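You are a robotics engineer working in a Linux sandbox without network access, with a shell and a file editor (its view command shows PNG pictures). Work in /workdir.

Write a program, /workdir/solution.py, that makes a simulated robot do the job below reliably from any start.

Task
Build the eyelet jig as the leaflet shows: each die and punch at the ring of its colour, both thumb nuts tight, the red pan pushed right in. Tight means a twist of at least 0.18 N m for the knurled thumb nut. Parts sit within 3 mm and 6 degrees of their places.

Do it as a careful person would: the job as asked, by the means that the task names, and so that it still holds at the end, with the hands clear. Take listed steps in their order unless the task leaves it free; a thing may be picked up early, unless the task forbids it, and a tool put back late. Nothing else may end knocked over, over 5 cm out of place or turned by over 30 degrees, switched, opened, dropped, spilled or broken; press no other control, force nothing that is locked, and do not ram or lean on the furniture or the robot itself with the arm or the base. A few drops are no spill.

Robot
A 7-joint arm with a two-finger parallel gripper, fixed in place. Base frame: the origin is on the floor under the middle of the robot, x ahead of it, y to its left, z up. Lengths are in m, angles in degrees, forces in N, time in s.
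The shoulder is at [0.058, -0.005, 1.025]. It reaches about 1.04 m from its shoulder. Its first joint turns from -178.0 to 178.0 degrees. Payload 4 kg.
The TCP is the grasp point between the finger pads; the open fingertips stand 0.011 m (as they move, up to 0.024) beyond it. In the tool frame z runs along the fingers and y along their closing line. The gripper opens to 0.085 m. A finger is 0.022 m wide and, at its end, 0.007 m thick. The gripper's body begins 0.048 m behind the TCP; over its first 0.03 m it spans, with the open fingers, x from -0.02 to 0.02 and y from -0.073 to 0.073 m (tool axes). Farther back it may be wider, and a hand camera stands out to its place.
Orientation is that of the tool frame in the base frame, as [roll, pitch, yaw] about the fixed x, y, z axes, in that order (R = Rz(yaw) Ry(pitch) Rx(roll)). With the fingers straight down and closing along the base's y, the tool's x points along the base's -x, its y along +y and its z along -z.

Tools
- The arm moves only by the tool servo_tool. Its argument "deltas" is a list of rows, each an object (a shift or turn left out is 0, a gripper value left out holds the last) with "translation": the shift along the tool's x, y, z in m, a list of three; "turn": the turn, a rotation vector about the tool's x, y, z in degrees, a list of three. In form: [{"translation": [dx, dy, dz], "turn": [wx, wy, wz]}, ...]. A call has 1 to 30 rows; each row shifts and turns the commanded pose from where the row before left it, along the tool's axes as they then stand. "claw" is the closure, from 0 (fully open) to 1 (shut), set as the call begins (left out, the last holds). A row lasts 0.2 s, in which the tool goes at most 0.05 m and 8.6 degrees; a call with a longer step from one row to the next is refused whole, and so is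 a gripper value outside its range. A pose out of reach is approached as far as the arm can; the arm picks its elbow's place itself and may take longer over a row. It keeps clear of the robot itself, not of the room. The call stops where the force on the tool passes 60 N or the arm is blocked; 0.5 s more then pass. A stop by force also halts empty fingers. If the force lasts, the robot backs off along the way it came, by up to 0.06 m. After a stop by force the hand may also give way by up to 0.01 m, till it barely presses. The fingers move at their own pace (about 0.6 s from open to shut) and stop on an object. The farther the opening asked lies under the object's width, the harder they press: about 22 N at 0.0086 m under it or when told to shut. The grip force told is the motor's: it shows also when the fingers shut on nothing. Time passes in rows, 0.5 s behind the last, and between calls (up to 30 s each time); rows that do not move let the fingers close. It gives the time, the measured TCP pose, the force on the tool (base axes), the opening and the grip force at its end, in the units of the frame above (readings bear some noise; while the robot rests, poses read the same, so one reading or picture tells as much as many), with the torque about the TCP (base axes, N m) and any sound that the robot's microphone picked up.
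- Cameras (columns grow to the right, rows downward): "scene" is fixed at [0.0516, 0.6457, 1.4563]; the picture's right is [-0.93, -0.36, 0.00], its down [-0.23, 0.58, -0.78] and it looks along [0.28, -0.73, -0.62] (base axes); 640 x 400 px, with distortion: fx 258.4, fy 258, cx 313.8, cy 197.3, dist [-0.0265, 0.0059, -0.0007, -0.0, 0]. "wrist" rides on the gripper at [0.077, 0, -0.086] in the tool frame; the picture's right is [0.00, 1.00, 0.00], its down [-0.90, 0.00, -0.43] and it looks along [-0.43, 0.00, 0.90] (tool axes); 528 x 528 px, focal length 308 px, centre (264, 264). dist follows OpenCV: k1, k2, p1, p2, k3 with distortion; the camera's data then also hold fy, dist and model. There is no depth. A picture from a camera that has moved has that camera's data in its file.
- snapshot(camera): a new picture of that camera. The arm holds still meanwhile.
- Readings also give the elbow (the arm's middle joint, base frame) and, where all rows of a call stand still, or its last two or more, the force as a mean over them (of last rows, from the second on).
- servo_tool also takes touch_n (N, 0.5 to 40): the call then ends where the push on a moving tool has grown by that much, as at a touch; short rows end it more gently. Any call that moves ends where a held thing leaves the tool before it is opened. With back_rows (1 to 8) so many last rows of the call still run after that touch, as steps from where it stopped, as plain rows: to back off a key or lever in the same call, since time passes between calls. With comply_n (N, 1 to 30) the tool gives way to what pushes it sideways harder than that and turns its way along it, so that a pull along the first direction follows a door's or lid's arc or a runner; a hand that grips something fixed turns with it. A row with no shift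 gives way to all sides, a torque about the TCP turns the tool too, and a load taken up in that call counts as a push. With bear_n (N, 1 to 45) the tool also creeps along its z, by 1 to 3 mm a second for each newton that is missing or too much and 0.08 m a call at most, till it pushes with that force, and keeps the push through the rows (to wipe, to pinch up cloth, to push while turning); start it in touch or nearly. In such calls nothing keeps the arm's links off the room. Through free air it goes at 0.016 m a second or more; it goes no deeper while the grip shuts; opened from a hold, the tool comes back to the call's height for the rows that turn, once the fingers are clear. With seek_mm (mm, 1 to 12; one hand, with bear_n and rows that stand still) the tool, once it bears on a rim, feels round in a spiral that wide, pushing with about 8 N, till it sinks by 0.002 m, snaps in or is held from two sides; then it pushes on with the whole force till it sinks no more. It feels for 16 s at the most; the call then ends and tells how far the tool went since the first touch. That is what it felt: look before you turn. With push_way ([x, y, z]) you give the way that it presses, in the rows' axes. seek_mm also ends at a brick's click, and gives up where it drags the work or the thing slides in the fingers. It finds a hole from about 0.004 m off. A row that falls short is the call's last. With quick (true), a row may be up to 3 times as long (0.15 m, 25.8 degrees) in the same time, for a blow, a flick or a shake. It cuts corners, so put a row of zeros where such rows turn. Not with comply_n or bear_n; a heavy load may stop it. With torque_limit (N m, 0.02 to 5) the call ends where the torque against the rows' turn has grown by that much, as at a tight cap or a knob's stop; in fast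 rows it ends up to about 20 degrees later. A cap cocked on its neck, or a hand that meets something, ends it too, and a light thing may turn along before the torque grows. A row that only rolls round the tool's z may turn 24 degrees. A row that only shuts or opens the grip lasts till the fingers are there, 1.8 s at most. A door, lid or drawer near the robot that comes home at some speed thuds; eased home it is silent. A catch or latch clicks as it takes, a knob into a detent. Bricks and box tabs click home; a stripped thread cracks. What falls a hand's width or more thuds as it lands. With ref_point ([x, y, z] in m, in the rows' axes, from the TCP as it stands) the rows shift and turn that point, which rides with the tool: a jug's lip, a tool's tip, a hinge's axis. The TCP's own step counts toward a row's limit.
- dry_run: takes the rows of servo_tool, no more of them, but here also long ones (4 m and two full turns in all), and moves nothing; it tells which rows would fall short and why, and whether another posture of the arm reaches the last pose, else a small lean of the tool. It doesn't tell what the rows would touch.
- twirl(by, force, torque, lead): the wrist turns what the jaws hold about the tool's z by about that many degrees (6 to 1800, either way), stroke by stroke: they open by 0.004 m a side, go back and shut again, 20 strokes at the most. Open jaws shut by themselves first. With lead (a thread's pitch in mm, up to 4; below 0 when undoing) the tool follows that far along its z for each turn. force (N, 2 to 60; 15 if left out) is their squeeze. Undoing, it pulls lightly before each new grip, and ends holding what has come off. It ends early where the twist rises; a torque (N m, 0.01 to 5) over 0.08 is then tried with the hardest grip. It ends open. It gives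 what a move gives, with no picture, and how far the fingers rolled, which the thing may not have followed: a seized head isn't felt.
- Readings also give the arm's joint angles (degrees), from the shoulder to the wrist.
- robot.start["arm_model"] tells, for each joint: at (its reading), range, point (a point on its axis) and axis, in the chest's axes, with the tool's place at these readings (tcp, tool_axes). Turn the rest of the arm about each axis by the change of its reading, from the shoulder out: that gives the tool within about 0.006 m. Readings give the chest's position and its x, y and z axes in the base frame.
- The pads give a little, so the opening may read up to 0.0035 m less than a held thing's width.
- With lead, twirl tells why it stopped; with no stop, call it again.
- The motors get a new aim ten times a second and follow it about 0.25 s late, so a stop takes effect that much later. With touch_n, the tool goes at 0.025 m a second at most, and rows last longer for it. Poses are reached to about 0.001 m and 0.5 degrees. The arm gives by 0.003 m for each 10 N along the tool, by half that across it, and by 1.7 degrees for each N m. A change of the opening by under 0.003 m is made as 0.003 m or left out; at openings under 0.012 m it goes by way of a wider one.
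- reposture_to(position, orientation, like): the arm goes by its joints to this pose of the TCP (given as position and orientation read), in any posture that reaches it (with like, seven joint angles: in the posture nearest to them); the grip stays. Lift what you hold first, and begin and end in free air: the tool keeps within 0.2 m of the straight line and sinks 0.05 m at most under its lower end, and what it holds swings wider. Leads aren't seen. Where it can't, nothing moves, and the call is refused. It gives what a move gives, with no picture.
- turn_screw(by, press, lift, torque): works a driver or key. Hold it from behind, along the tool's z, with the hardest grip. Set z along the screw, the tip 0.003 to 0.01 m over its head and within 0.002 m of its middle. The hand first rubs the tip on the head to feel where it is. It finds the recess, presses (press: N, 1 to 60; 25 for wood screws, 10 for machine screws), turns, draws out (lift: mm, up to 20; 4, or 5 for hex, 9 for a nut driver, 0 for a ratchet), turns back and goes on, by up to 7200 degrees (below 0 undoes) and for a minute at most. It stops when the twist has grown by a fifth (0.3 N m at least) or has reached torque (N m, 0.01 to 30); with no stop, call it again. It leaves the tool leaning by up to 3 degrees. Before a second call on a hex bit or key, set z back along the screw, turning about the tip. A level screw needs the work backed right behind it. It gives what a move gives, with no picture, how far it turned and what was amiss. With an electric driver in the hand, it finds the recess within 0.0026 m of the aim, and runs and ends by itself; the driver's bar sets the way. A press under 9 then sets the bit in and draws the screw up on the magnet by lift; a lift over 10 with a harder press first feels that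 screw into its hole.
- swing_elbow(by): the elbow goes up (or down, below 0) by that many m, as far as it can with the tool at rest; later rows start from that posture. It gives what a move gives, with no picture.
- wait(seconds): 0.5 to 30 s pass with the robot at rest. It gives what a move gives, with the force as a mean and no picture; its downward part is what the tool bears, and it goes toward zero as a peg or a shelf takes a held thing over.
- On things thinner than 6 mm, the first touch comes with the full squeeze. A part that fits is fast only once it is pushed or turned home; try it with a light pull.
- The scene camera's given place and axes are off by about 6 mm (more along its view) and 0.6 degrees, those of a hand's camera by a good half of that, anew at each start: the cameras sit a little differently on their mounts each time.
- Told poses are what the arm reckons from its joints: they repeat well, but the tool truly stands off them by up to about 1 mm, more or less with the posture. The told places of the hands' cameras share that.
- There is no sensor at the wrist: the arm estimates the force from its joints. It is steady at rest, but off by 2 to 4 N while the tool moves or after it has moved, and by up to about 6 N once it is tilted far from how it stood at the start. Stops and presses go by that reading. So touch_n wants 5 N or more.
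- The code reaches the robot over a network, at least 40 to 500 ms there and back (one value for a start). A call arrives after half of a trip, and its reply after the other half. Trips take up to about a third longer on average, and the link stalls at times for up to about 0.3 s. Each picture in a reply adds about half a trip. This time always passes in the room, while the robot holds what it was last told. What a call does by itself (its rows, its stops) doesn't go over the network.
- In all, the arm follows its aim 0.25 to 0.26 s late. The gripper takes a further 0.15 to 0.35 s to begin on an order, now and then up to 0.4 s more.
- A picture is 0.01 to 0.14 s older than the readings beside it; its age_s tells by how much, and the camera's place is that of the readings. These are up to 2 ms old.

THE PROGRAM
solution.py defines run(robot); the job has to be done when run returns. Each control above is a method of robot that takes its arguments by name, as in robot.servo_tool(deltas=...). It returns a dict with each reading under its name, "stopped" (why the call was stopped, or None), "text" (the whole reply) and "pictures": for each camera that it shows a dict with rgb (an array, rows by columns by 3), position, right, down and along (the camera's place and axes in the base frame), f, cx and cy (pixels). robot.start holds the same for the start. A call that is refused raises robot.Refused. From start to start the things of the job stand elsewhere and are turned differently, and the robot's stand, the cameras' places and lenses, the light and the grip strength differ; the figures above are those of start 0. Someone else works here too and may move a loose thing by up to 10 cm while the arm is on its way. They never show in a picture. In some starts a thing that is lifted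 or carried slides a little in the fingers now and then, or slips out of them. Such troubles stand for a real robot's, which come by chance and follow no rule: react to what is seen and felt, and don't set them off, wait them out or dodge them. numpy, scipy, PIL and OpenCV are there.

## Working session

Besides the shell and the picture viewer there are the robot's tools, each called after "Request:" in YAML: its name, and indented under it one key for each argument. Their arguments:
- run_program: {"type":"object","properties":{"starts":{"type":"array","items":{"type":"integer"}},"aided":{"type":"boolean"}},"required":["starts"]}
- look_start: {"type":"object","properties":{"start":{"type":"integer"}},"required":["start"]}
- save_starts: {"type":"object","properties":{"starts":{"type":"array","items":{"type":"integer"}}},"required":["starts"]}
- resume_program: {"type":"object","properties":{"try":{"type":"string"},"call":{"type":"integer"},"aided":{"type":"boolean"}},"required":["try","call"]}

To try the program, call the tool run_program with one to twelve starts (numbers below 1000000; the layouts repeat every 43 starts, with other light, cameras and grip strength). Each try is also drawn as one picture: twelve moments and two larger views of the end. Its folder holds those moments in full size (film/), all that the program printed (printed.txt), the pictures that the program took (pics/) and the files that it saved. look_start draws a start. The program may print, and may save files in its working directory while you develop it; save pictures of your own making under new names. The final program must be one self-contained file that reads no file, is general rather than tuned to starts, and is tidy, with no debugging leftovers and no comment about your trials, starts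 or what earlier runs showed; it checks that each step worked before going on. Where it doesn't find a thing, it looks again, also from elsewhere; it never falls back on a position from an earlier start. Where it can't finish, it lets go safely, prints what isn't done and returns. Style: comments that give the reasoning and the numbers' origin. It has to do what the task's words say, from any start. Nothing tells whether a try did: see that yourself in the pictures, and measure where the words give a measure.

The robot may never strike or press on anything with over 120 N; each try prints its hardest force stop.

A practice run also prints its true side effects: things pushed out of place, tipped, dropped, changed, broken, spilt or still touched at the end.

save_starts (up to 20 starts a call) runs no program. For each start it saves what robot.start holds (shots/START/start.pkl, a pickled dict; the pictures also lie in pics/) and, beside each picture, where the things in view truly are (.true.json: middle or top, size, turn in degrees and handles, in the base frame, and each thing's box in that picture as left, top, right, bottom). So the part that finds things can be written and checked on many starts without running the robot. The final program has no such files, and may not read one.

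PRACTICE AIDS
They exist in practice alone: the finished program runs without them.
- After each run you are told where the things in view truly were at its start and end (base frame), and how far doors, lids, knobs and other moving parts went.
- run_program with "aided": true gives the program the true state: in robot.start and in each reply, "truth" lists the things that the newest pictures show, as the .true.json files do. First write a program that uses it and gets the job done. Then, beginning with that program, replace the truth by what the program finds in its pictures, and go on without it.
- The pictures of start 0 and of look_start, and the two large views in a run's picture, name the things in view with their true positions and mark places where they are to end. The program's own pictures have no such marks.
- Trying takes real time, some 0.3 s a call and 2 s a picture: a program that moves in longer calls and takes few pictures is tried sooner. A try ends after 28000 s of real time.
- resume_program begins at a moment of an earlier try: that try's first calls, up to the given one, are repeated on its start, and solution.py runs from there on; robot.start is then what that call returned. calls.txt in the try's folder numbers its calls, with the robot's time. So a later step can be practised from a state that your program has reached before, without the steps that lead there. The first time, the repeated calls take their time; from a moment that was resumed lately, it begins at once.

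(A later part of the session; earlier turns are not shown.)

```bash
cd /workdir && cat src/h_job.py; cat x_debug.py
```

```text
# ---------------------------------------------------------------------------
# The job
# ---------------------------------------------------------------------------

PITCH = 1.25  # mm; the studs are M8
TIGHT = 0.2  # N m; the task's 0.18 and a tenth more
TIGHTEST = 0.35  # N m; more than the pads can put on the knurl


class Job(Bench):
    """The handling of the parts."""

    def __init__(self, arm):
        super().__init__(arm)
        self.spot = None  # where the hand is at work
        self.width = None  # the opening on the held part
        self.origin = None  # where the held part was taken

    def move(self, p, R=None, **options):
        stop = self.arm.line(p, R, **options)
        if stop:
            raise Setback(stop)

    def lost(self):
        """Whether the fingers have shut further than the held part lets them."""
        return self.arm.width < self.width - 4 * MM

    def hover(self, grasp):
        """Goes to where the fingers start toward a part, and has a last look."""
        self.spot = grasp.p
        self.go(grasp.p - grasp.R[:, 2] * HOVER, grasp.R)
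        self.arm.grip(grasp.width + PLAY)
        return self.arm.look()

    def take(self, part, grasp):
        """Comes along the tool's axis and grips the part."""
        arm = self.arm
        p, R = grasp.pose_for(part)
        self.move(p - R[:, 2] * HOVER * 0.7, R)
        arm.trim()
        self.move(p, step=4 * MM, touch_n=TOUCH + 2)
        arm.trim()
        self.width = arm.grip(0)
        # The pads give by up to 3.5 mm.
        if not -4 * MM < self.width - grasp.width < 2.5 * MM:
            arm.grip(grasp.width + PLAY)
            raise Setback(f"the fingers missed the {part}")
        # The fingers have drawn the part to their middle.
        held = part.at((part.p - arm.p) @ arm.R, grasp.held.R)
        self.held = held.at(np.r_[held.p[0], grasp.held.p[1], held.p[2]])

    def seize(self, part, grasp):
        """Grips a loose part. It is looked at before and after, as it may be moved at any time."""
        arm, view, others = self.arm, self.hover(grasp), self.things(part)
        upright = part.kind not in LARGE and abs(part.R[2, 2]) > 0.99
        score, found = fit(carried(grasp.held, grasp.p, grasp.R), [view], others, 4 * MM,
                           ROUND if upright else spread(4, 2), freedom_of(3, 3, yaw=0 if upright else 3))
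        if not recognised(score, found, [view], others):
            raise Setback(f"the {part} is not where it was")
        self.take(found, grasp)
        score, found = fit(self.in_hand[0], [arm.look()], others, 2 * MM, ROUND,
                           freedom_of(0.7, 0.7, yaw=0))
        if score < 0.3:
            self.let_go()
            raise Setback(f"the {part} has moved")
        self.held = found.at((found.p - arm.p) @ arm.R, self.held.R)

    def rim_round(self, part):
        """The top of the pan or block in which a part stands, else the bench's height."""
        return max([stand.skin[:, 2].max() for stand in self.loose if stand.kind in FLOORS
                    and stand is not part and stands_on(part, stand)], default=self.base.p[2])

    def plan(self, part, goals):
        """A transfer that keeps the fingers above the rim round the part, or else any."""
        for floor in dict.fromkeys([self.rim_round(part), self.base.p[2]]):
            plan = plan_transfer(part, goals, self.arm, self.room(self.things(part)), floor)
            if plan:
                return plan
        return None

    def pick(self, part, grasp):
        self.seize(part, grasp)
        self.loose.remove(part)
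        self.origin = Goal(self.in_hand[0], from_above(LIFT))
        sunk = self.rim_round(part) - part.skin[:, 2].min()
        self.move(self.arm.aim_p + UP * max(sunk + 6 * MM, HEADROOM), step=6 * MM)

    def check_hold(self, view):
        """Sees how the part sits in the fingers now. False if it can't be made out."""
        arm = self.arm
        if self.lost():
            raise Setback(f"the {self.held} slipped out")
        score, part = fit_held(self.in_hand[0], view, self.things(), self.width)
        if score > 0.4:
            self.held = part.at((part.p - arm.p) @ arm.R, arm.R.T @ part.R)
        return score > 0.4

    def let_go(self):
        """Opens the fingers and draws them up far enough for a look."""
        arm = self.arm
        arm.grip(min(self.width + PLAY, OPEN))
        self.held = None
        self.move(arm.aim_p + UP * 0.04, step=0.01)
        if arm.strain(arm.aim_p + UP * 0.015, arm.aim_R) < np.inf:
            self.move(arm.aim_p + UP * 0.015)

    def vantages(self, p, R):
        """Shifts up from this pose for a look at the held part past the studs, the best first.
        Close over its seat, a black part can't be told from the dark hole behind it."""
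        def drawback(rise):
            part, eye = carried(self.held, p + UP * rise, R), p + UP * rise + R @ CAMERA
            hidden = self.base.shape.hides(self.base.local(part.skin), self.base.local(eye), 2 * MM)
            return hidden.mean() > 0.2, self.held.colour == "black" and rise < 0.03, rise

        rises = [rise for rise in (0.015, 0.03, 0.06) if self.arm.strain(p + UP * rise, R) < np.inf]
        return [UP * rise for rise in sorted([0] + rises, key=drawback)]

    def line_up(self, goal, on_base):
        """Brings the held part to the start of the goal's way. The part and the base are seen in
        one picture, so that the camera's remaining error cancels."""
        arm, was = self.arm, self.base
        self.spot = goal.part.middle
        p, R = pose_for(self.held, goal.part)
        vantages = self.vantages(p + goal.way[-1], R)
        self.go(p + goal.way[-1] + vantages[0], R)
        for _ in range(3):
            view = arm.look()
            while not self.check_hold(view):
                if len(vantages) == 1:
                    raise Setback(f"the {self.held} has shifted in the fingers")
                vantages.pop(0)
                self.move(p + goal.way[-1] + vantages[0], step=8 * MM)
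                view = arm.look()
            part = goal.part
            if on_base:
                self.check_base(view)
                part = part.at(self.base.world(was.local(part.p)), self.base.R @ was.R.T @ part.R)
            p, R = pose_for(self.held, part)
            above = p + goal.way[-1] + vantages[0]
            shift, turn = norm(above - arm.p), norm(turn_of(R @ arm.R.T))
            if turn > 0.05:
                grasp = Grasp(carried(self.held, p, R), p, R, self.width, 0)
                if placing_cost(grasp, goal, arm, self.room(self.things())) == np.inf:
                    raise Setback(f"the {self.held} has turned in the fingers")
            self.move(above, R, step=5 * MM)
            if shift < 2.5 * MM and turn < 0.03:
                break
            arm.trim()
        if vantages[0].any():
            self.move(p + goal.way[-1], step=5 * MM, touch_n=TOUCH)
        arm.trim()
        return p

    def put_down(self, goal):
        arm, drop = self.arm, goal.part.skin[:, 2].min() - self.base.p[2]
        p = self.line_up(goal, on_base=False)
        arm.line(p - UP * 3 * MM * (drop < MM), step=2 * MM, touch_n=TOUCH)
        part = self.in_hand[0]
        if arm.p[2] > p[2] + 5 * MM:
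            self.move(p + goal.way[-1])
            raise Setback(f"something is under the {part}")
        self.let_go()
        part = part.at(np.r_[part.p[:2], goal.part.p[2] - drop], goal.part.R)
        score, found = fit(part, [arm.look()], self.things(),
                           freedom=freedom_of(yaw=3 * (part.kind in LARGE)))
        self.loose.append(found)
        if goal.part.tilt > 1 or score < 0.55:
            self.look_round(found.middle)

    def spots_for(self, part, tilts, keep_free=(), drop=0.0):
        taken = [thing.skin for thing in self.things(part)] + [self.base.world(FOOTPRINT)]
        if self.seats[0].short is None:
            taken.append(self.base.world(LANE))
        return resting_goals(part, tilts, drop, self.ground, np.vstack([*taken, *keep_free]), self.arm)

    def riders(self, part):
        return [other for other in self.loose
                if part.kind in FLOORS and other is not part and stands_on(other, part)]

    def put_aside(self, part, keep_free=()):
        """Moves a part to free bench, upright if the hand can turn it so far. False if it can't."""
        if self.riders(part):
            return self.put_aside(self.riders(part)[0], keep_free)
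        # A part on its head takes two turns; a die falls on to its side from 125 degrees and less.
        ways = [(105, 1.5), (105, 4)] if part.tilt > 135 else [(0, 0)]
        ways += [(min((tilt for tilt, _ in RESTS[part.kind]), key=lambda tilt: abs(tilt - part.tilt)), 0)]
        for tilt, drop in dict.fromkeys(ways):
            # A part that stays the same way up has to go somewhere else.
            there = [part.skin] * (abs(tilt - part.tilt) < 20)
            goals = self.spots_for(part, [tilt], [*keep_free, *there], drop * MM)
            plan = self.plan(part, goals)
            if plan:
                self.pick(part, plan[0])
                self.put_down(plan[1])
                return True
        return False

    def clear_round(self, thing, keep_free):
        """Moves the nearest loose part that can be moved away from a thing."""
        near = [(thing.distance(part.skin).min(), part) for part in self.loose
                if part is not thing and part.kind != "block"]
        keep_free = keep_free + [thing.middle + lattice(*[spread(0.06, 0.01)] * 2, [0])]
        return any(gap < 0.07 and self.put_aside(part, keep_free)
                   for gap, part in sorted(near, key=lambda pair: pair[0]))

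    def slide(self, site, grasp):
        """The base is too heavy to lift at arm's length; it is eased by 2 mm and slid."""
        arm = self.arm
        self.seize(self.base, grasp)
        poses = [pose_for(self.held, stop) for stop in sliding(self.in_hand[0], site)]
        # Friction keeps the arm about 5 mm behind its aim, so it goes on by as much and comes back.
        stop = (arm.follow([(p + UP * 2 * MM, R) for p, R in poses])
                or arm.line(2 * arm.aim_p - np.r_[arm.p[:2], arm.aim_p[2]]) or arm.line(poses[-1][0]))
        now = self.in_hand[0]
        self.base = now.at(np.r_[now.p[:2], self.base.p[2]], rot(2, now.yaw))
        self.spot = self.base.p
        self.let_go()
        if stop:
            raise Setback(stop)
        self.look_round(self.base.p)

    def hemmed_in(self, part, site):
        """Whether the base at this site would leave the upright hand no way to a long part."""
        room = self.room([site])
        return part.kind in LARGE and all(
            room.crowding([hand(grasp.p, grasp.R, grasp.width + PLAY)]) == np.inf
            for grasp in grasps(part, self.arm, self.base.p[2], [0])[:4])

    def make_way(self):
        """Takes one step toward a base within reach and a free lane for the pan, if there is need."""
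        fixed = [part for part in self.loose if part.kind == "block"]
        parts = [part for part in self.loose if part.kind != "block"]
        plan = plan_site(self.base, self.seats[0].short is None, fixed, parts, self.ground,
                         self.arm, self.room(fixed))
        if plan is None:
            raise Setback("there is no room to build in")
        site, swept, lane = plan
        blockers = [part for part in parts if in_the_way(part, swept)
                    or (part.kind != "pan" and in_the_way(part, lane))
                    or (len(swept) and self.hemmed_in(part, site))]
        if not blockers and not len(swept):
            return False
        if any(self.put_aside(part, [swept, lane]) for part in blockers):
            return True
        grasp = not blockers and plan_slide(self.base, site, self.arm,
                                            self.room(self.things(self.base)))
        if grasp:
            self.slide(site, grasp)
        elif not any(self.clear_round(thing, [swept, lane]) for thing in blockers or [self.base]):
            raise Setback("the way for the base can't be cleared")
        return True

    def offset(self, seat):
        """How far the held part is short of its place and aside of it, by the arm's reckoning."""
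        off = (self.in_hand[0].p - seat.part(self.base).p) @ self.base.R
        return off @ seat.way, norm(np.cross(off, seat.way))

    def drive(self, seat):
        """Pushes the held part in till it bears, feeling for the hole where it meets a rim.
        Returns how far short of its place it bears, or None if that isn't where it should."""
        arm, way, before = self.arm, self.base.R @ seat.way, np.inf
        # A nut stops on the thread's start, 7.3 mm short; the stud's tip is 4.7 mm higher.
        near = {"nut": 10, "pan": 2}.get(seat.kind, 3.5) * MM
        while True:
            # A leaning hand gives way before the force is up, and then just falls behind its aim.
            arm.line(arm.aim_p - way * (self.offset(seat)[0] + 5 * MM), step=2.5 * MM, touch_n=TOUCH)
            short, aside = self.offset(seat)
            if self.lost():
                raise Setback(f"the {self.held} slipped out")
            # A punch is too long for feeling round: its tip would stick and twist it in the pads.
            if seat.kind == "punch" or not near < short < before - 1.5 * MM:
                break
            arm.seek(-way)
            # The arm gives by 2.5 mm under the push.
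            self.move(arm.aim_p + way * 3 * MM)
            before = short
        behind = (arm.p - arm.aim_p) @ way
        if behind > MM:
            self.move(arm.aim_p + way * behind)
        return short if -3.5 * MM < short < near and aside < 3.5 * MM else None

    def inspect(self, seat, short):
        """Lets go, and sees that the part stays where the arm felt it. A nut is only felt."""
        self.let_go()
        view, seat.short = self.arm.look(), short
        self.check_base(view)
        others = self.things(seat)
        in_sight = len(view.outline(seat.part(self.base), others)[0]) > 25
        if seat.kind != "nut" and in_sight and seat.measure(self.base, [view], others, [0]) is None:
            raise Setback(f"the {seat.kind} is not in its seat")

    def fit_in(self, part, grasp, goal, seat):
        self.pick(part, grasp)
        # A picture tells least about the way toward the camera, so later tries feel along that.
        for nudge in (0, 0, 1.3, -1.3):
            p = self.line_up(goal, on_base=True)
            if nudge:
                self.move(self.arm.aim_p + level(bearing(self.arm.R[:, 0])) * nudge * MM)
                self.arm.trim()
            if seat.kind == "pan":
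                self.move(p + goal.way[-2], step=8 * MM, touch_n=TOUCH)
                self.arm.trim()
            short = self.drive(seat)
            if short is not None:
                self.inspect(seat, short if seat.kind == "nut" else 0.0)
                seat.done = seat.kind != "nut"
                return
            for shift in goal.way[-2:]:
                self.move(p + shift, step=8 * MM)
        raise Setback(f"the {part} does not go in")

    def fasten(self, seat):
        """Grips a part that is in its seat but not home, and turns or pushes it home."""
        arm, part, room = self.arm, seat.part(self.base, seat.short), self.room(self.things(seat))
        costs = [(grasp.cost + taking_cost(grasp, arm, room, 0) + norm(grasp.R - arm.R) / 4, grasp)
                 for grasp in grasps(part, arm, part.p[2], [0])]
        cost, grasp = min(costs, key=lambda pair: pair[0], default=(np.inf, None))
        if cost == np.inf:
            raise Setback(f"the {part} is out of reach")
        self.check_base(self.hover(grasp))
        short, seat.short = seat.short, None
        self.take(part.at(seat.part(self.base, short).p, grasp.R @ grasp.held.R), grasp)
        seat.short = short
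        try:
            home = self.screw_down(seat) if seat.kind == "nut" else self.drive(seat) is not None
        except Setback:
            home = False
        if not home:
            self.let_go()
            raise Setback(f"the {part} does not go home")
        self.inspect(seat, 0.0)
        seat.done = True

    def screw_down(self, seat):
        """Runs the nut down, counting its turns. True if it took the twist, on the bridge."""
        arm = self.arm
        for _ in range(6):
            # The hand follows the thread down to the reckoned end, and no further.
            turns = seat.short / MM / PITCH
            by, lead = (min(turns * 360 + 120, 1080), PITCH) if turns > 0.25 else (360, 0)
            rolled, tight = arm.twirl(by, TIGHT, lead)
            seat.short = max(seat.short - rolled / 360 * PITCH * MM, 0.0)
            # The hand drifts by a millimetre or two in each call.
            self.move(seat.part(self.base, seat.short).p + UP * self.held.p[2],
                      tool_frame(bearing(arm.R[:, 0])))
            arm.trim()
            if tight and seat.short < 2 * MM:
                arm.twirl(45, TIGHTEST, 0)
                return True
        return False

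    def step(self):
        """Takes the next step of the leaflet, or one that makes it possible."""
        stage = self.stage()
        for seat in stage:
            if seat.short is not None:
                return self.fasten(seat)
        if self.make_way():
            return
        parts = [part for part in self.loose if any(seat.takes(part) for seat in stage)]
        if not parts:
            raise Setback(f"no {stage[0].kind} is to be seen")
        # A far part needs a leaning hand, which has more room before its fellow is in.
        parts.sort(key=lambda part: -norm(part.p - self.arm.shoulder))
        for part, seat in itertools.product(parts, stage):
            if seat.takes(part) and not self.riders(part):
                plan = self.plan(part, seat.goals(self.base))
                if plan:
                    return self.fit_in(part, *plan, seat)
        if not any(self.put_aside(part) or self.clear_round(part, []) for part in parts):
            raise Setback(f"the {parts[0]} can't be gripped")

    def back_off(self):
        """Sees whether the hand still holds its part, and draws it up or back, whichever is freer."""
        arm, room = self.arm, self.room(self.things())
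        if self.held:
            arm.grip(0)
            if self.lost():
                self.held, self.spot = None, arm.p

        def freedom(way):
            return min(room.gaps(hand(arm.p + way * far, arm.R, arm.width)).min()
                       for far in (0.01, 0.02, 0.03, 0.04))

        if arm.aim_p[2] - self.base.p[2] < 0.15:
            way = max((UP, -arm.aim_R[:, 2]), key=freedom)
            arm.line(arm.aim_p + way * 0.04, step=4 * MM, touch_n=TOUCH + 2)

    def set_down(self):
        """Sets the held part on free bench any way up, by touch, as its hold may be in doubt."""
        arm, part = self.arm, self.in_hand[0]
        grasp, room = Grasp(part, arm.p, arm.R, self.width, 0), self.room(self.things())
        goals = (goal for tilts in ([0], [90, -90], [180])
                 for goal in self.spots_for(part, tilts, drop=MM * (tilts != [0]))
                 if placing_cost(grasp, goal, arm, room) < np.inf)
        goal = next(goals, self.origin)
        p, R = pose_for(self.held, goal.part)
        self.spot = goal.part.middle
        self.go(p + UP * 0.02, R)
        arm.line(p - UP * 2 * MM, step=2 * MM, touch_n=TOUCH)
        self.loose += self.in_hand
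        self.let_go()

    def recover(self):
        self.back_off()
        spots = [self.spot]
        if self.held:
            self.set_down()
            spots += [self.spot] * int(norm((self.spot - spots[0])[:2]) > 0.06)
        for spot in reversed(spots):
            self.look_round(spot)


def run(robot):
    job = Job(Arm(robot))
    trouble, setbacks = False, 0
    # Ten seats take some twenty rounds with all the clearing and turning that may be needed.
    for _ in range(80):
        try:
            if job.ground is None:
                job.survey(job.calibrate())
                job.spot = job.base.p
            elif trouble:
                job.recover()
            elif job.stage():
                todo = job.stage()
                job.step()
                setbacks *= todo == job.stage()
            elif job.confirm():
                print("The jig is built.")
                return
            trouble = False
        except (Setback, robot.Refused) as why:
            print(f"Setback: {why}")
            trouble, setbacks = True, setbacks + (3 if job.ground and job.missing() else 1)
            job.arm.mishaps.append((job.arm.p, job.arm.R))
            if setbacks > 8:
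                break
    try:
        if job.held:
            job.back_off()
        if job.held:
            job.set_down()
    except (Setback, robot.Refused) as why:
        print(f"Setback: {why}")
    job.arm.line(job.arm.aim_p + UP * 0.08)
    print("Not done:", ", ".join(f"{seat.colour} {seat.kind}" for seat in job.seats if not seat.done))


# ---- debugging only ----
import pickle, builtins, time, traceback
np.set_printoptions(precision=1, suppress=True, linewidth=200)
_L = open('log.txt', 'w'); _J = []; _N = [0]; _D = [0]; _META = []
def log(*a):
    t = _J[0].arm.reply['time_s'] if _J else 0
    builtins.print(f"{t:6.1f} " + '  ' * _D[0], *a, file=_L, flush=True)
def print(*a):
    log('PRINT', *a); builtins.print(*a)
def _s(x):
    if isinstance(x, Thing): return f"<{x} {x.p*1000} y{x.yaw:.0f} t{x.tilt:.0f}>"
    if isinstance(x, Seat): return f"[{x.colour} {x.kind} {x.place[0]*1000:.0f}]"
    if isinstance(x, Grasp): return f"G(h{bearing(x.R[:,0]):.0f} t{np.degrees(np.arcsin(x.R[2,0])):.0f} held{x.held.p*1000})"
    if isinstance(x, Goal): return 'Goal' + _s(x.part)
    if isinstance(x, (bool, float, int, str, np.bool_)) or x is None: return str(x)
    return '.'
def _wrap(cls, name, after=None):
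    f = getattr(cls, name)
    def g(self, *a, **k):
        if not _J: _J.append(self)
        log(name, *map(_s, a)); _D[0] += 1
        try:
            r = f(self, *a, **k)
            if after: log('->', after(self, r, *a))
            return r
        finally: _D[0] -= 1
    setattr(cls, name, g)
for n in 'find_base calibrate look_round pick put_down put_aside clear_round slide fit_in fasten recover set_down line_up let_go'.split(): _wrap(Job, n)
_wrap(Job, 'fit_mount', lambda s, r, *a: f"{_s(s.base)} {s.arm.mount[:3]*1000} {np.degrees(s.arm.mount[3:])}")
_wrap(Job, 'feel_height', lambda s, r: _s(s.base))
_wrap(Job, 'take_stock', lambda s, r, *a: ' '.join(map(_s, s.things())) + f" missing {s.missing()}")
_wrap(Job, 'take', lambda s, r, *a: f"w{s.width*1000:.1f} f{s.arm.reply['grip_force']} held{s.held.p*1000}")
_wrap(Job, 'drive', lambda s, r, seat: f"{r is not None} rel{s.base.local(carried(s.held,s.arm.p,s.arm.R).p)*1000-seat.place*1000}")
_wrap(Job, 'inspect')
_wrap(Job, 'screw_down', lambda s, r, seat: f"{r} {seat.short*1000:.1f}")
_wrap(Job, 'confirm', lambda s, r: r)
_wrap(Job, 'survey', lambda s, r, *a: _s(s.seats[1]))
_measure = Seat.measure
def measure(self, base, views, others, shorts=None):
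    r = _measure(self, base, views, others, shorts); part = self.part(base, r or 0)
    log('measure', _s(self), None if r is None else round(r * 1000, 1), f"a{agreement(part, views, others)[0]:.2f} p{paint_share(part, views, others, PAINT[self.colour]):.2f}")
    return r
Seat.measure = measure
def _fwrap(name, show):
    f = globals()[name]
    def g(*a, **k):
        r = f(*a, **k)
        if sys._getframe(1).f_code.co_name in ('seize', 'check_base', 'check_hold', 'put_down', 'locate_base'):
            log(name, show(r, *a))
            if name in ('fit', 'fit_held'): _META.append(dict(fn=sys._getframe(1).f_code.co_name, n=_N[0], before=_plain(a[0]), after=_plain(r[1]), score=r[0], others=[_plain(o) for o in a[2]]))
        return r
    globals()[name] = g
import sys
def _plain(t): return (t.kind, t.p, t.R, t.colour)
def _diff(r, t, *a):
    R = _J[0].arm.R
    return f"{t} {r[0]:.2f} d{(r[1].p-t.p)@R*1000} turn{np.degrees(turn_of(r[1].R@t.R.T)@R)}"
_fwrap('fit', _diff); _fwrap('fit_held', _diff)
_look = Arm.look
def look(self):
    o = self.robot.snapshot(camera="wrist"); pic = o["pictures"]["wrist"]; _N[0] += 1
    cv2.imwrite(f'v{_N[0]:03d}.png', pic['rgb'][:, :, ::-1])
    _META.append(dict(fn='look', n=_N[0], pic={k: v for k, v in pic.items() if k != 'rgb'}, p=self.p, R=self.R, width=self.width, mount=self.mount.copy(), truth=o.get('truth')))
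    pickle.dump(_META, open('meta.pk', 'wb'))
    if _J[0].ground: log('look', _N[0])
    return View(pic, self.p, self.R, self.width, self.mount)
Arm.look = look
_read = Arm.read; _C = [0]
def read(self, o):
    r = _read(self, o); _C[0] += 1
    extra = [l for l in o['text'].split('\n') if l.split(':')[0] not in ('time_s','position','orientation','ft_force','torque','grip_width','grip_force','joint angles','elbow','chest position','chest axes','stops so far','mean force') and not l.startswith('joints allow') and l.strip()]
    if _J and (extra or o['stopped']) and sys._getframe(1).f_code.co_name != 'raise_elbow': log('  !', self.p*1000, 'F', o['ft_force'], [e[:90] for e in extra])
    if _J: builtins.print(f"{o['time_s']:.1f} #{_C[0]+_N[0]-1}", sys._getframe(1).f_code.co_name, self.p*1000, 'F', o['ft_force'], 'T', o['torque'], 'w', o['grip_width'], 'q', o['joint angles'], o['stopped'] or '', file=_K, flush=True)
    return r
_K = open('moves.txt', 'w'); Arm.read = read
_step = Job.step
def step(self):
    n = _C[0] + _N[0] - 1; g = self.ground; v = g.chart.views, g.chart.flags, g.chart.layers; rb = self.arm.robot
    g.chart.views = g.chart.flags = g.chart.layers = self.arm.robot = None; rep = self.arm.reply; self.arm.reply = {k: x for k, x in rep.items() if k != 'pictures'}
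    if not os.path.exists('ground.pk'): pickle.dump(g.__dict__ | dict(chart=g.chart.__dict__), open('ground.pk', 'wb'))
    pickle.dump(dict(arm=self.arm.__dict__, base=_plain(self.base), loose=[_plain(t) for t in self.loose], back=self.back, walls=[(w.kind, w.p, w.R, w.shape.boxes[0]) for w in self.walls], seats=[s.__dict__ for s in self.seats]), open(f'state{n}.pk', 'wb'))
    g.chart.views, g.chart.flags, g.chart.layers = v; self.arm.robot = rb; self.arm.reply = rep
    log('STEP', n); _step(self)
Job.step = step
def restore(robot, D, n):
    d = pickle.load(open(f'{D}/state{n}.pk', 'rb')); a = Arm.__new__(Arm); a.__dict__.update(d['arm']); a.robot = robot; j = Job(a)
    j.base = Thing(*d['base']); j.loose = [Thing(*t) for t in d['loose']]; j.back = d['back']; j.walls = [slab(*w) for w in d['walls']]
    for s, x in zip(j.seats, d['seats']): s.__dict__.update(x)
    g = pickle.load(open(f'{D}/ground.pk', 'rb')); j.ground = Ground.__new__(Ground); c = Chart.__new__(Chart); c.__dict__.update(g['chart']); j.ground.__dict__.update(g, chart=c); j.ground.skin = c.cells[j.ground.room < 0] + UP * 0.03
    _J.append(j); return j
import os
_run = run
def run(robot):
    t = time.process_time()
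    try: _run(robot)
    except Exception: log(traceback.format_exc()); raise
    finally:
        pickle.dump(_META, open('meta.pk', 'wb')); builtins.print('cpu', round(time.process_time() - t), 't', _J[0].arm.reply['time_s'], 'looks', _N[0], 'done', sum(s.done for s in _J[0].seats))
```

```bash
cd /workdir && ls runs | tail -12; cat ll.sh lg.sh; cat t18.py; grep -n "PRINT\|fit_held\|STEP\| ! " runs/023_start124/log.txt | tail -60 | cut -c1-220
```

```text
022_start81
022_start83
023_start100
023_start101
023_start106
023_start108
023_start122
023_start124
023_start87
023_start89
023_start94
023_start96
#!/bin/bash
# ll.sh start t0 t1 [width]: log between robot times
D=$(ls -d runs/*_start$1 | tail -1)
awk -v a=$2 -v b=$3 '$1>=a && $1<=b' $D/log.txt | grep -v "line_up\|let_go\|  take <\|   pick <\|  look [0-9]*$\|STEP\|look_round\|take_stock\|inspect\| drive \|measure.*None\|approached as far" | sed 's/  */ /g; s/ turn\[-*0. -*0. -*0.\]//; s/stopped in row [0-9]*: the force on.*/TOUCH/; s/\[ /[/g; s/ \]/]/g' | cut -c1-${4:-150}
#!/bin/bash
# lg.sh start [before] : the lines before each Setback
D=$(ls -d runs/*_start$1 | tail -1)
grep -v "line_up\|let_go\|      take <" $D/log.txt | grep -B${2:-4} "PRINT Setback\|Traceback" | cut -c1-${3:-150} | sed 's/  */ /g'
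# true slides in the fingers: truth in the tool frame at check_hold looks vs. at the grip
from dev import *
import sys
np.set_printoptions(precision=1)
tot=0
for D in sorted(glob.glob(sys.argv[1])):
    M=meta(D); L={x['n']:x for x in M if x['fn']=='look'}; ref=None
    for x in M:
        if x['fn'] in('seize','check_hold'):
            l=L[x['n']]; t=T_(x['after']); b=T_(x['before'])
            C=[y for y in l['truth'] or [] if KINDS.get(y['name'])==(t.kind,t.colour)]
            if not C:
                if x['fn']=='seize': ref=None
                continue
            y=min(C,key=lambda y:norm(np.array(y['centre'])-t.middle)); c=(np.array(y['centre'])-l['p'])@l['R']*1000
            if norm(np.array(y['centre'])-t.middle)>.06: continue
            if x['fn']=='seize': ref=c; continue
            tot+=1
            d=(t.middle-np.array(y['centre']))@l['R']*1000
            if ref is not None and (norm(c-ref)>2.5 or norm(d)>3.5 or abs(y['tilt']-t.tilt)>3): print(D[5:],x['n'],t,'slid',c-ref,'tilt',y['tilt'],'| fit err',d,'tilt',round(t.tilt),'s',round(x['score'],2))
print(tot)
127: 301.4        ! [621.4 266.1 814.4] F [0.0, 0.3, 4.2] ['stopped in row 28: the force on the tool changed by as much as was asked; the commanded po']
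134: 305.2  STEP 180
144: 323.8        ! [613.2 109.8 884.4] F [2.5, -1.4, 1.3] ['stopped in row 17: the held thing left the tool; the commanded pose is now the measured on']
145: 323.8  PRINT Setback: stopped in row 17: the held thing left the tool
156: 346.1  STEP 203
167: 368.6      fit_held spacer 0.68 d[ 0.5 -0.2 -0.2] turn[0. 0. 0.]
170: 379.0        ! [622.2 134.4 812.3] F [1.2, 0.1, 1.2] ['stopped in row 28: the force on the tool changed by as much as was asked; the commanded po']
177: 382.5  STEP 226
188: 406.4      fit_held bridge 0.81 d[ 0.3 -0.8 -0.2] turn[0. 0. 0.]
191: 414.2        ! [622.3 199.5 832. ] F [1.5, -0.2, 2.4] ['stopped in row 17: the force on the tool changed by as much as was asked; the commanded po']
198: 418.0  STEP 249
208: 446.3        ! [548.4 197.8 827.7] F [1.6, -0.7, 0.4] ['stopped in row 21: the held thing left the tool; the commanded pose is now the measured on']
209: 446.3  PRINT Setback: stopped in row 21: the held thing left the tool
221: 469.6  STEP 279
232: 494.6      fit_held nut 0.58 d[ 0.1 -0.3  0.2] turn[0. 0. 0.]
235: 500.3        ! [621.6 265.9 855.5] F [-0.1, 0.0, 2.7] ['stopped in row 7: the force on the tool changed by as much as was asked; the commanded pos']
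241: 503.9  STEP 302
248: 583.0        ! [621.7 266.1 851.7] F [2.3, -0.7, 0.9] ['fingers rolled: 920.0', 'strokes: 6']
249: 659.1        ! [621.8 266.2 849. ] F [1.7, -1.2, 1.2] ['fingers rolled: 900.0', 'strokes: 6']
250: 694.3        ! [622.  266.2 847.2] F [-0.1, 0.6, 1.3] ['fingers rolled: 346.0', 'strokes: 3']
251: 719.2        ! [621.2 265.7 848. ] F [0.0, -1.2, 1.1] ['fingers rolled: 2.0', 'strokes: 2', 'stopped: the twist at the wrist rose to the torque asked for']
252: 733.2        ! [622.  265.9 847.3] F [0.1, -0.6, -0.3] ['fingers rolled: 2.0', 'strokes: 2', 'stopped: the twist at the wrist rose to the torque asked for']
258: 737.2  STEP 337
269: 759.7      fit_held nut 0.61 d[-0.4 -0.1  0.1] turn[0. 0. 0.]
272: 765.8        ! [622.3 133.1 855.1] F [0.7, -0.4, 0.9] ['stopped in row 8: the force on the tool changed by as much as was asked; the commanded pos']
278: 769.5  STEP 360
285: 844.3        ! [622.1 134.2 852.9] F [0.3, -0.2, 0.6] ['fingers rolled: 820.0', 'strokes: 6']
286: 906.8        ! [622.3 134.1 851.6] F [-0.3, -0.2, 0.4] ['fingers rolled: 720.0', 'strokes: 5']
287: 966.0        ! [621.7 134.2 849.1] F [0.3, -0.6, 2.8] ['fingers rolled: 591.0', 'strokes: 5']
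288: 982.8        ! [621.9 134.5 847.3] F [0.8, -1.4, 3.6] ['fingers rolled: 46.0', 'strokes: 2', 'stopped: the twist at the wrist rose to the torque asked for']
289: 997.7        ! [621.9 134.6 849. ] F [0.9, -0.8, -1.7] ['fingers rolled: 2.0', 'strokes: 2', 'stopped: the twist at the wrist rose to the torque asked for']
295:1001.5  STEP 391
306:1023.9      fit_held brass punch 0.42 d[-28.    0.4   5.9] turn[  0.  -34.6  -0. ]
309:1028.6      fit_held brass punch 0.74 d[-13.7  -0.2  -3.5] turn[  0.  -14.5  -0. ]
311:1028.6  PRINT Setback: the brass punch has turned in the fingers
335:1079.6  STEP 438
346:1108.5      fit_held black punch 0.76 d[-0.9 -0.4  0.4] turn[0. 0. 0.]
349:1117.5        ! [622.5 181.5 860. ] F [2.8, -0.6, 2.5] ['stopped in row 19: the force on the tool changed by as much as was asked; the commanded po']
356:1121.2  STEP 462
367:1163.7      fit_held brass punch 0.80 d[ 0.4 -0.4 -0.1] turn[0. 0. 0.]
370:1165.7      fit_held brass punch 0.80 d[ 0.3 -0.1 -0.1] turn[0. 0. 0.]
373:1171.1        ! [600.4 226.7 881.3] F [1.0, -1.1, -1.4] ['stopped in row 5: the force on the tool changed by as much as was asked; the commanded pos']
377:1177.9      fit_held brass punch 0.76 d[-0.4  0.2 -0.1] turn[0. 0. 0.]
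379:1183.5        ! [603.2 224.  881.3] F [4.5, 1.5, -2.1] ['stopped in row 6: the force on the tool changed by as much as was asked; the commanded pos']
383:1190.2      fit_held brass punch 0.79 d[ 0.9  0.  -7.5] turn[-0.   6.3  0. ]
384:1190.2  PRINT Setback: the brass punch has turned in the fingers
392:1239.5        ! [499.3 261.3 938.2] F [-0.5, 1.3, 0.7] ['out of reach, approached as far as the arm can: row 3 (row 3: joint 6, 7 at its end (1 is ']
393:1239.5  PRINT Setback: out of reach
396:1241.4        ! [496.4 261.3 938.5] F [2.1, 2.2, 1.0] ['out of reach, approached as far as the arm can: row 2 (row 2: joint 6, 7 at its end (1 is ']
397:1241.4  PRINT Setback: out of reach
400:1243.3        ! [494.4 261.1 938.5] F [1.0, -0.1, -0.8] ['out of reach, approached as far as the arm can: row 2 (row 2: joint 6, 7 at its end (1 is ']
401:1243.3  PRINT Setback: out of reach
404:1245.2        ! [491.5 262.4 936.9] F [1.1, -0.9, -0.9] ['out of reach, approached as far as the arm can: row 2 (row 2: joint 6, 7 at its end (1 is ']
405:1245.2  PRINT Setback: out of reach
408:1247.1        ! [489.4 262.3 937.1] F [1.3, 0.8, -0.2] ['out of reach, approached as far as the arm can: row 2 (row 2: joint 6, 7 at its end (1 is ']
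409:1247.1  PRINT Setback: out of reach
412:1249.0        ! [486.7 262.2 937.3] F [2.0, 0.9, 0.3] ['out of reach, approached as far as the arm can: row 2 (row 2: joint 6, 7 at its end (1 is ']
413:1249.0  PRINT Setback: out of reach
414:1249.8    ! [485.7 262.1 954.8] F [1.5, -0.2, 1.1] ['out of reach, approached as far as the arm can: row 1 (row 1: joint 6, 7 at its end (1 is ']
415:1249.8  PRINT Not done: brass punch
```

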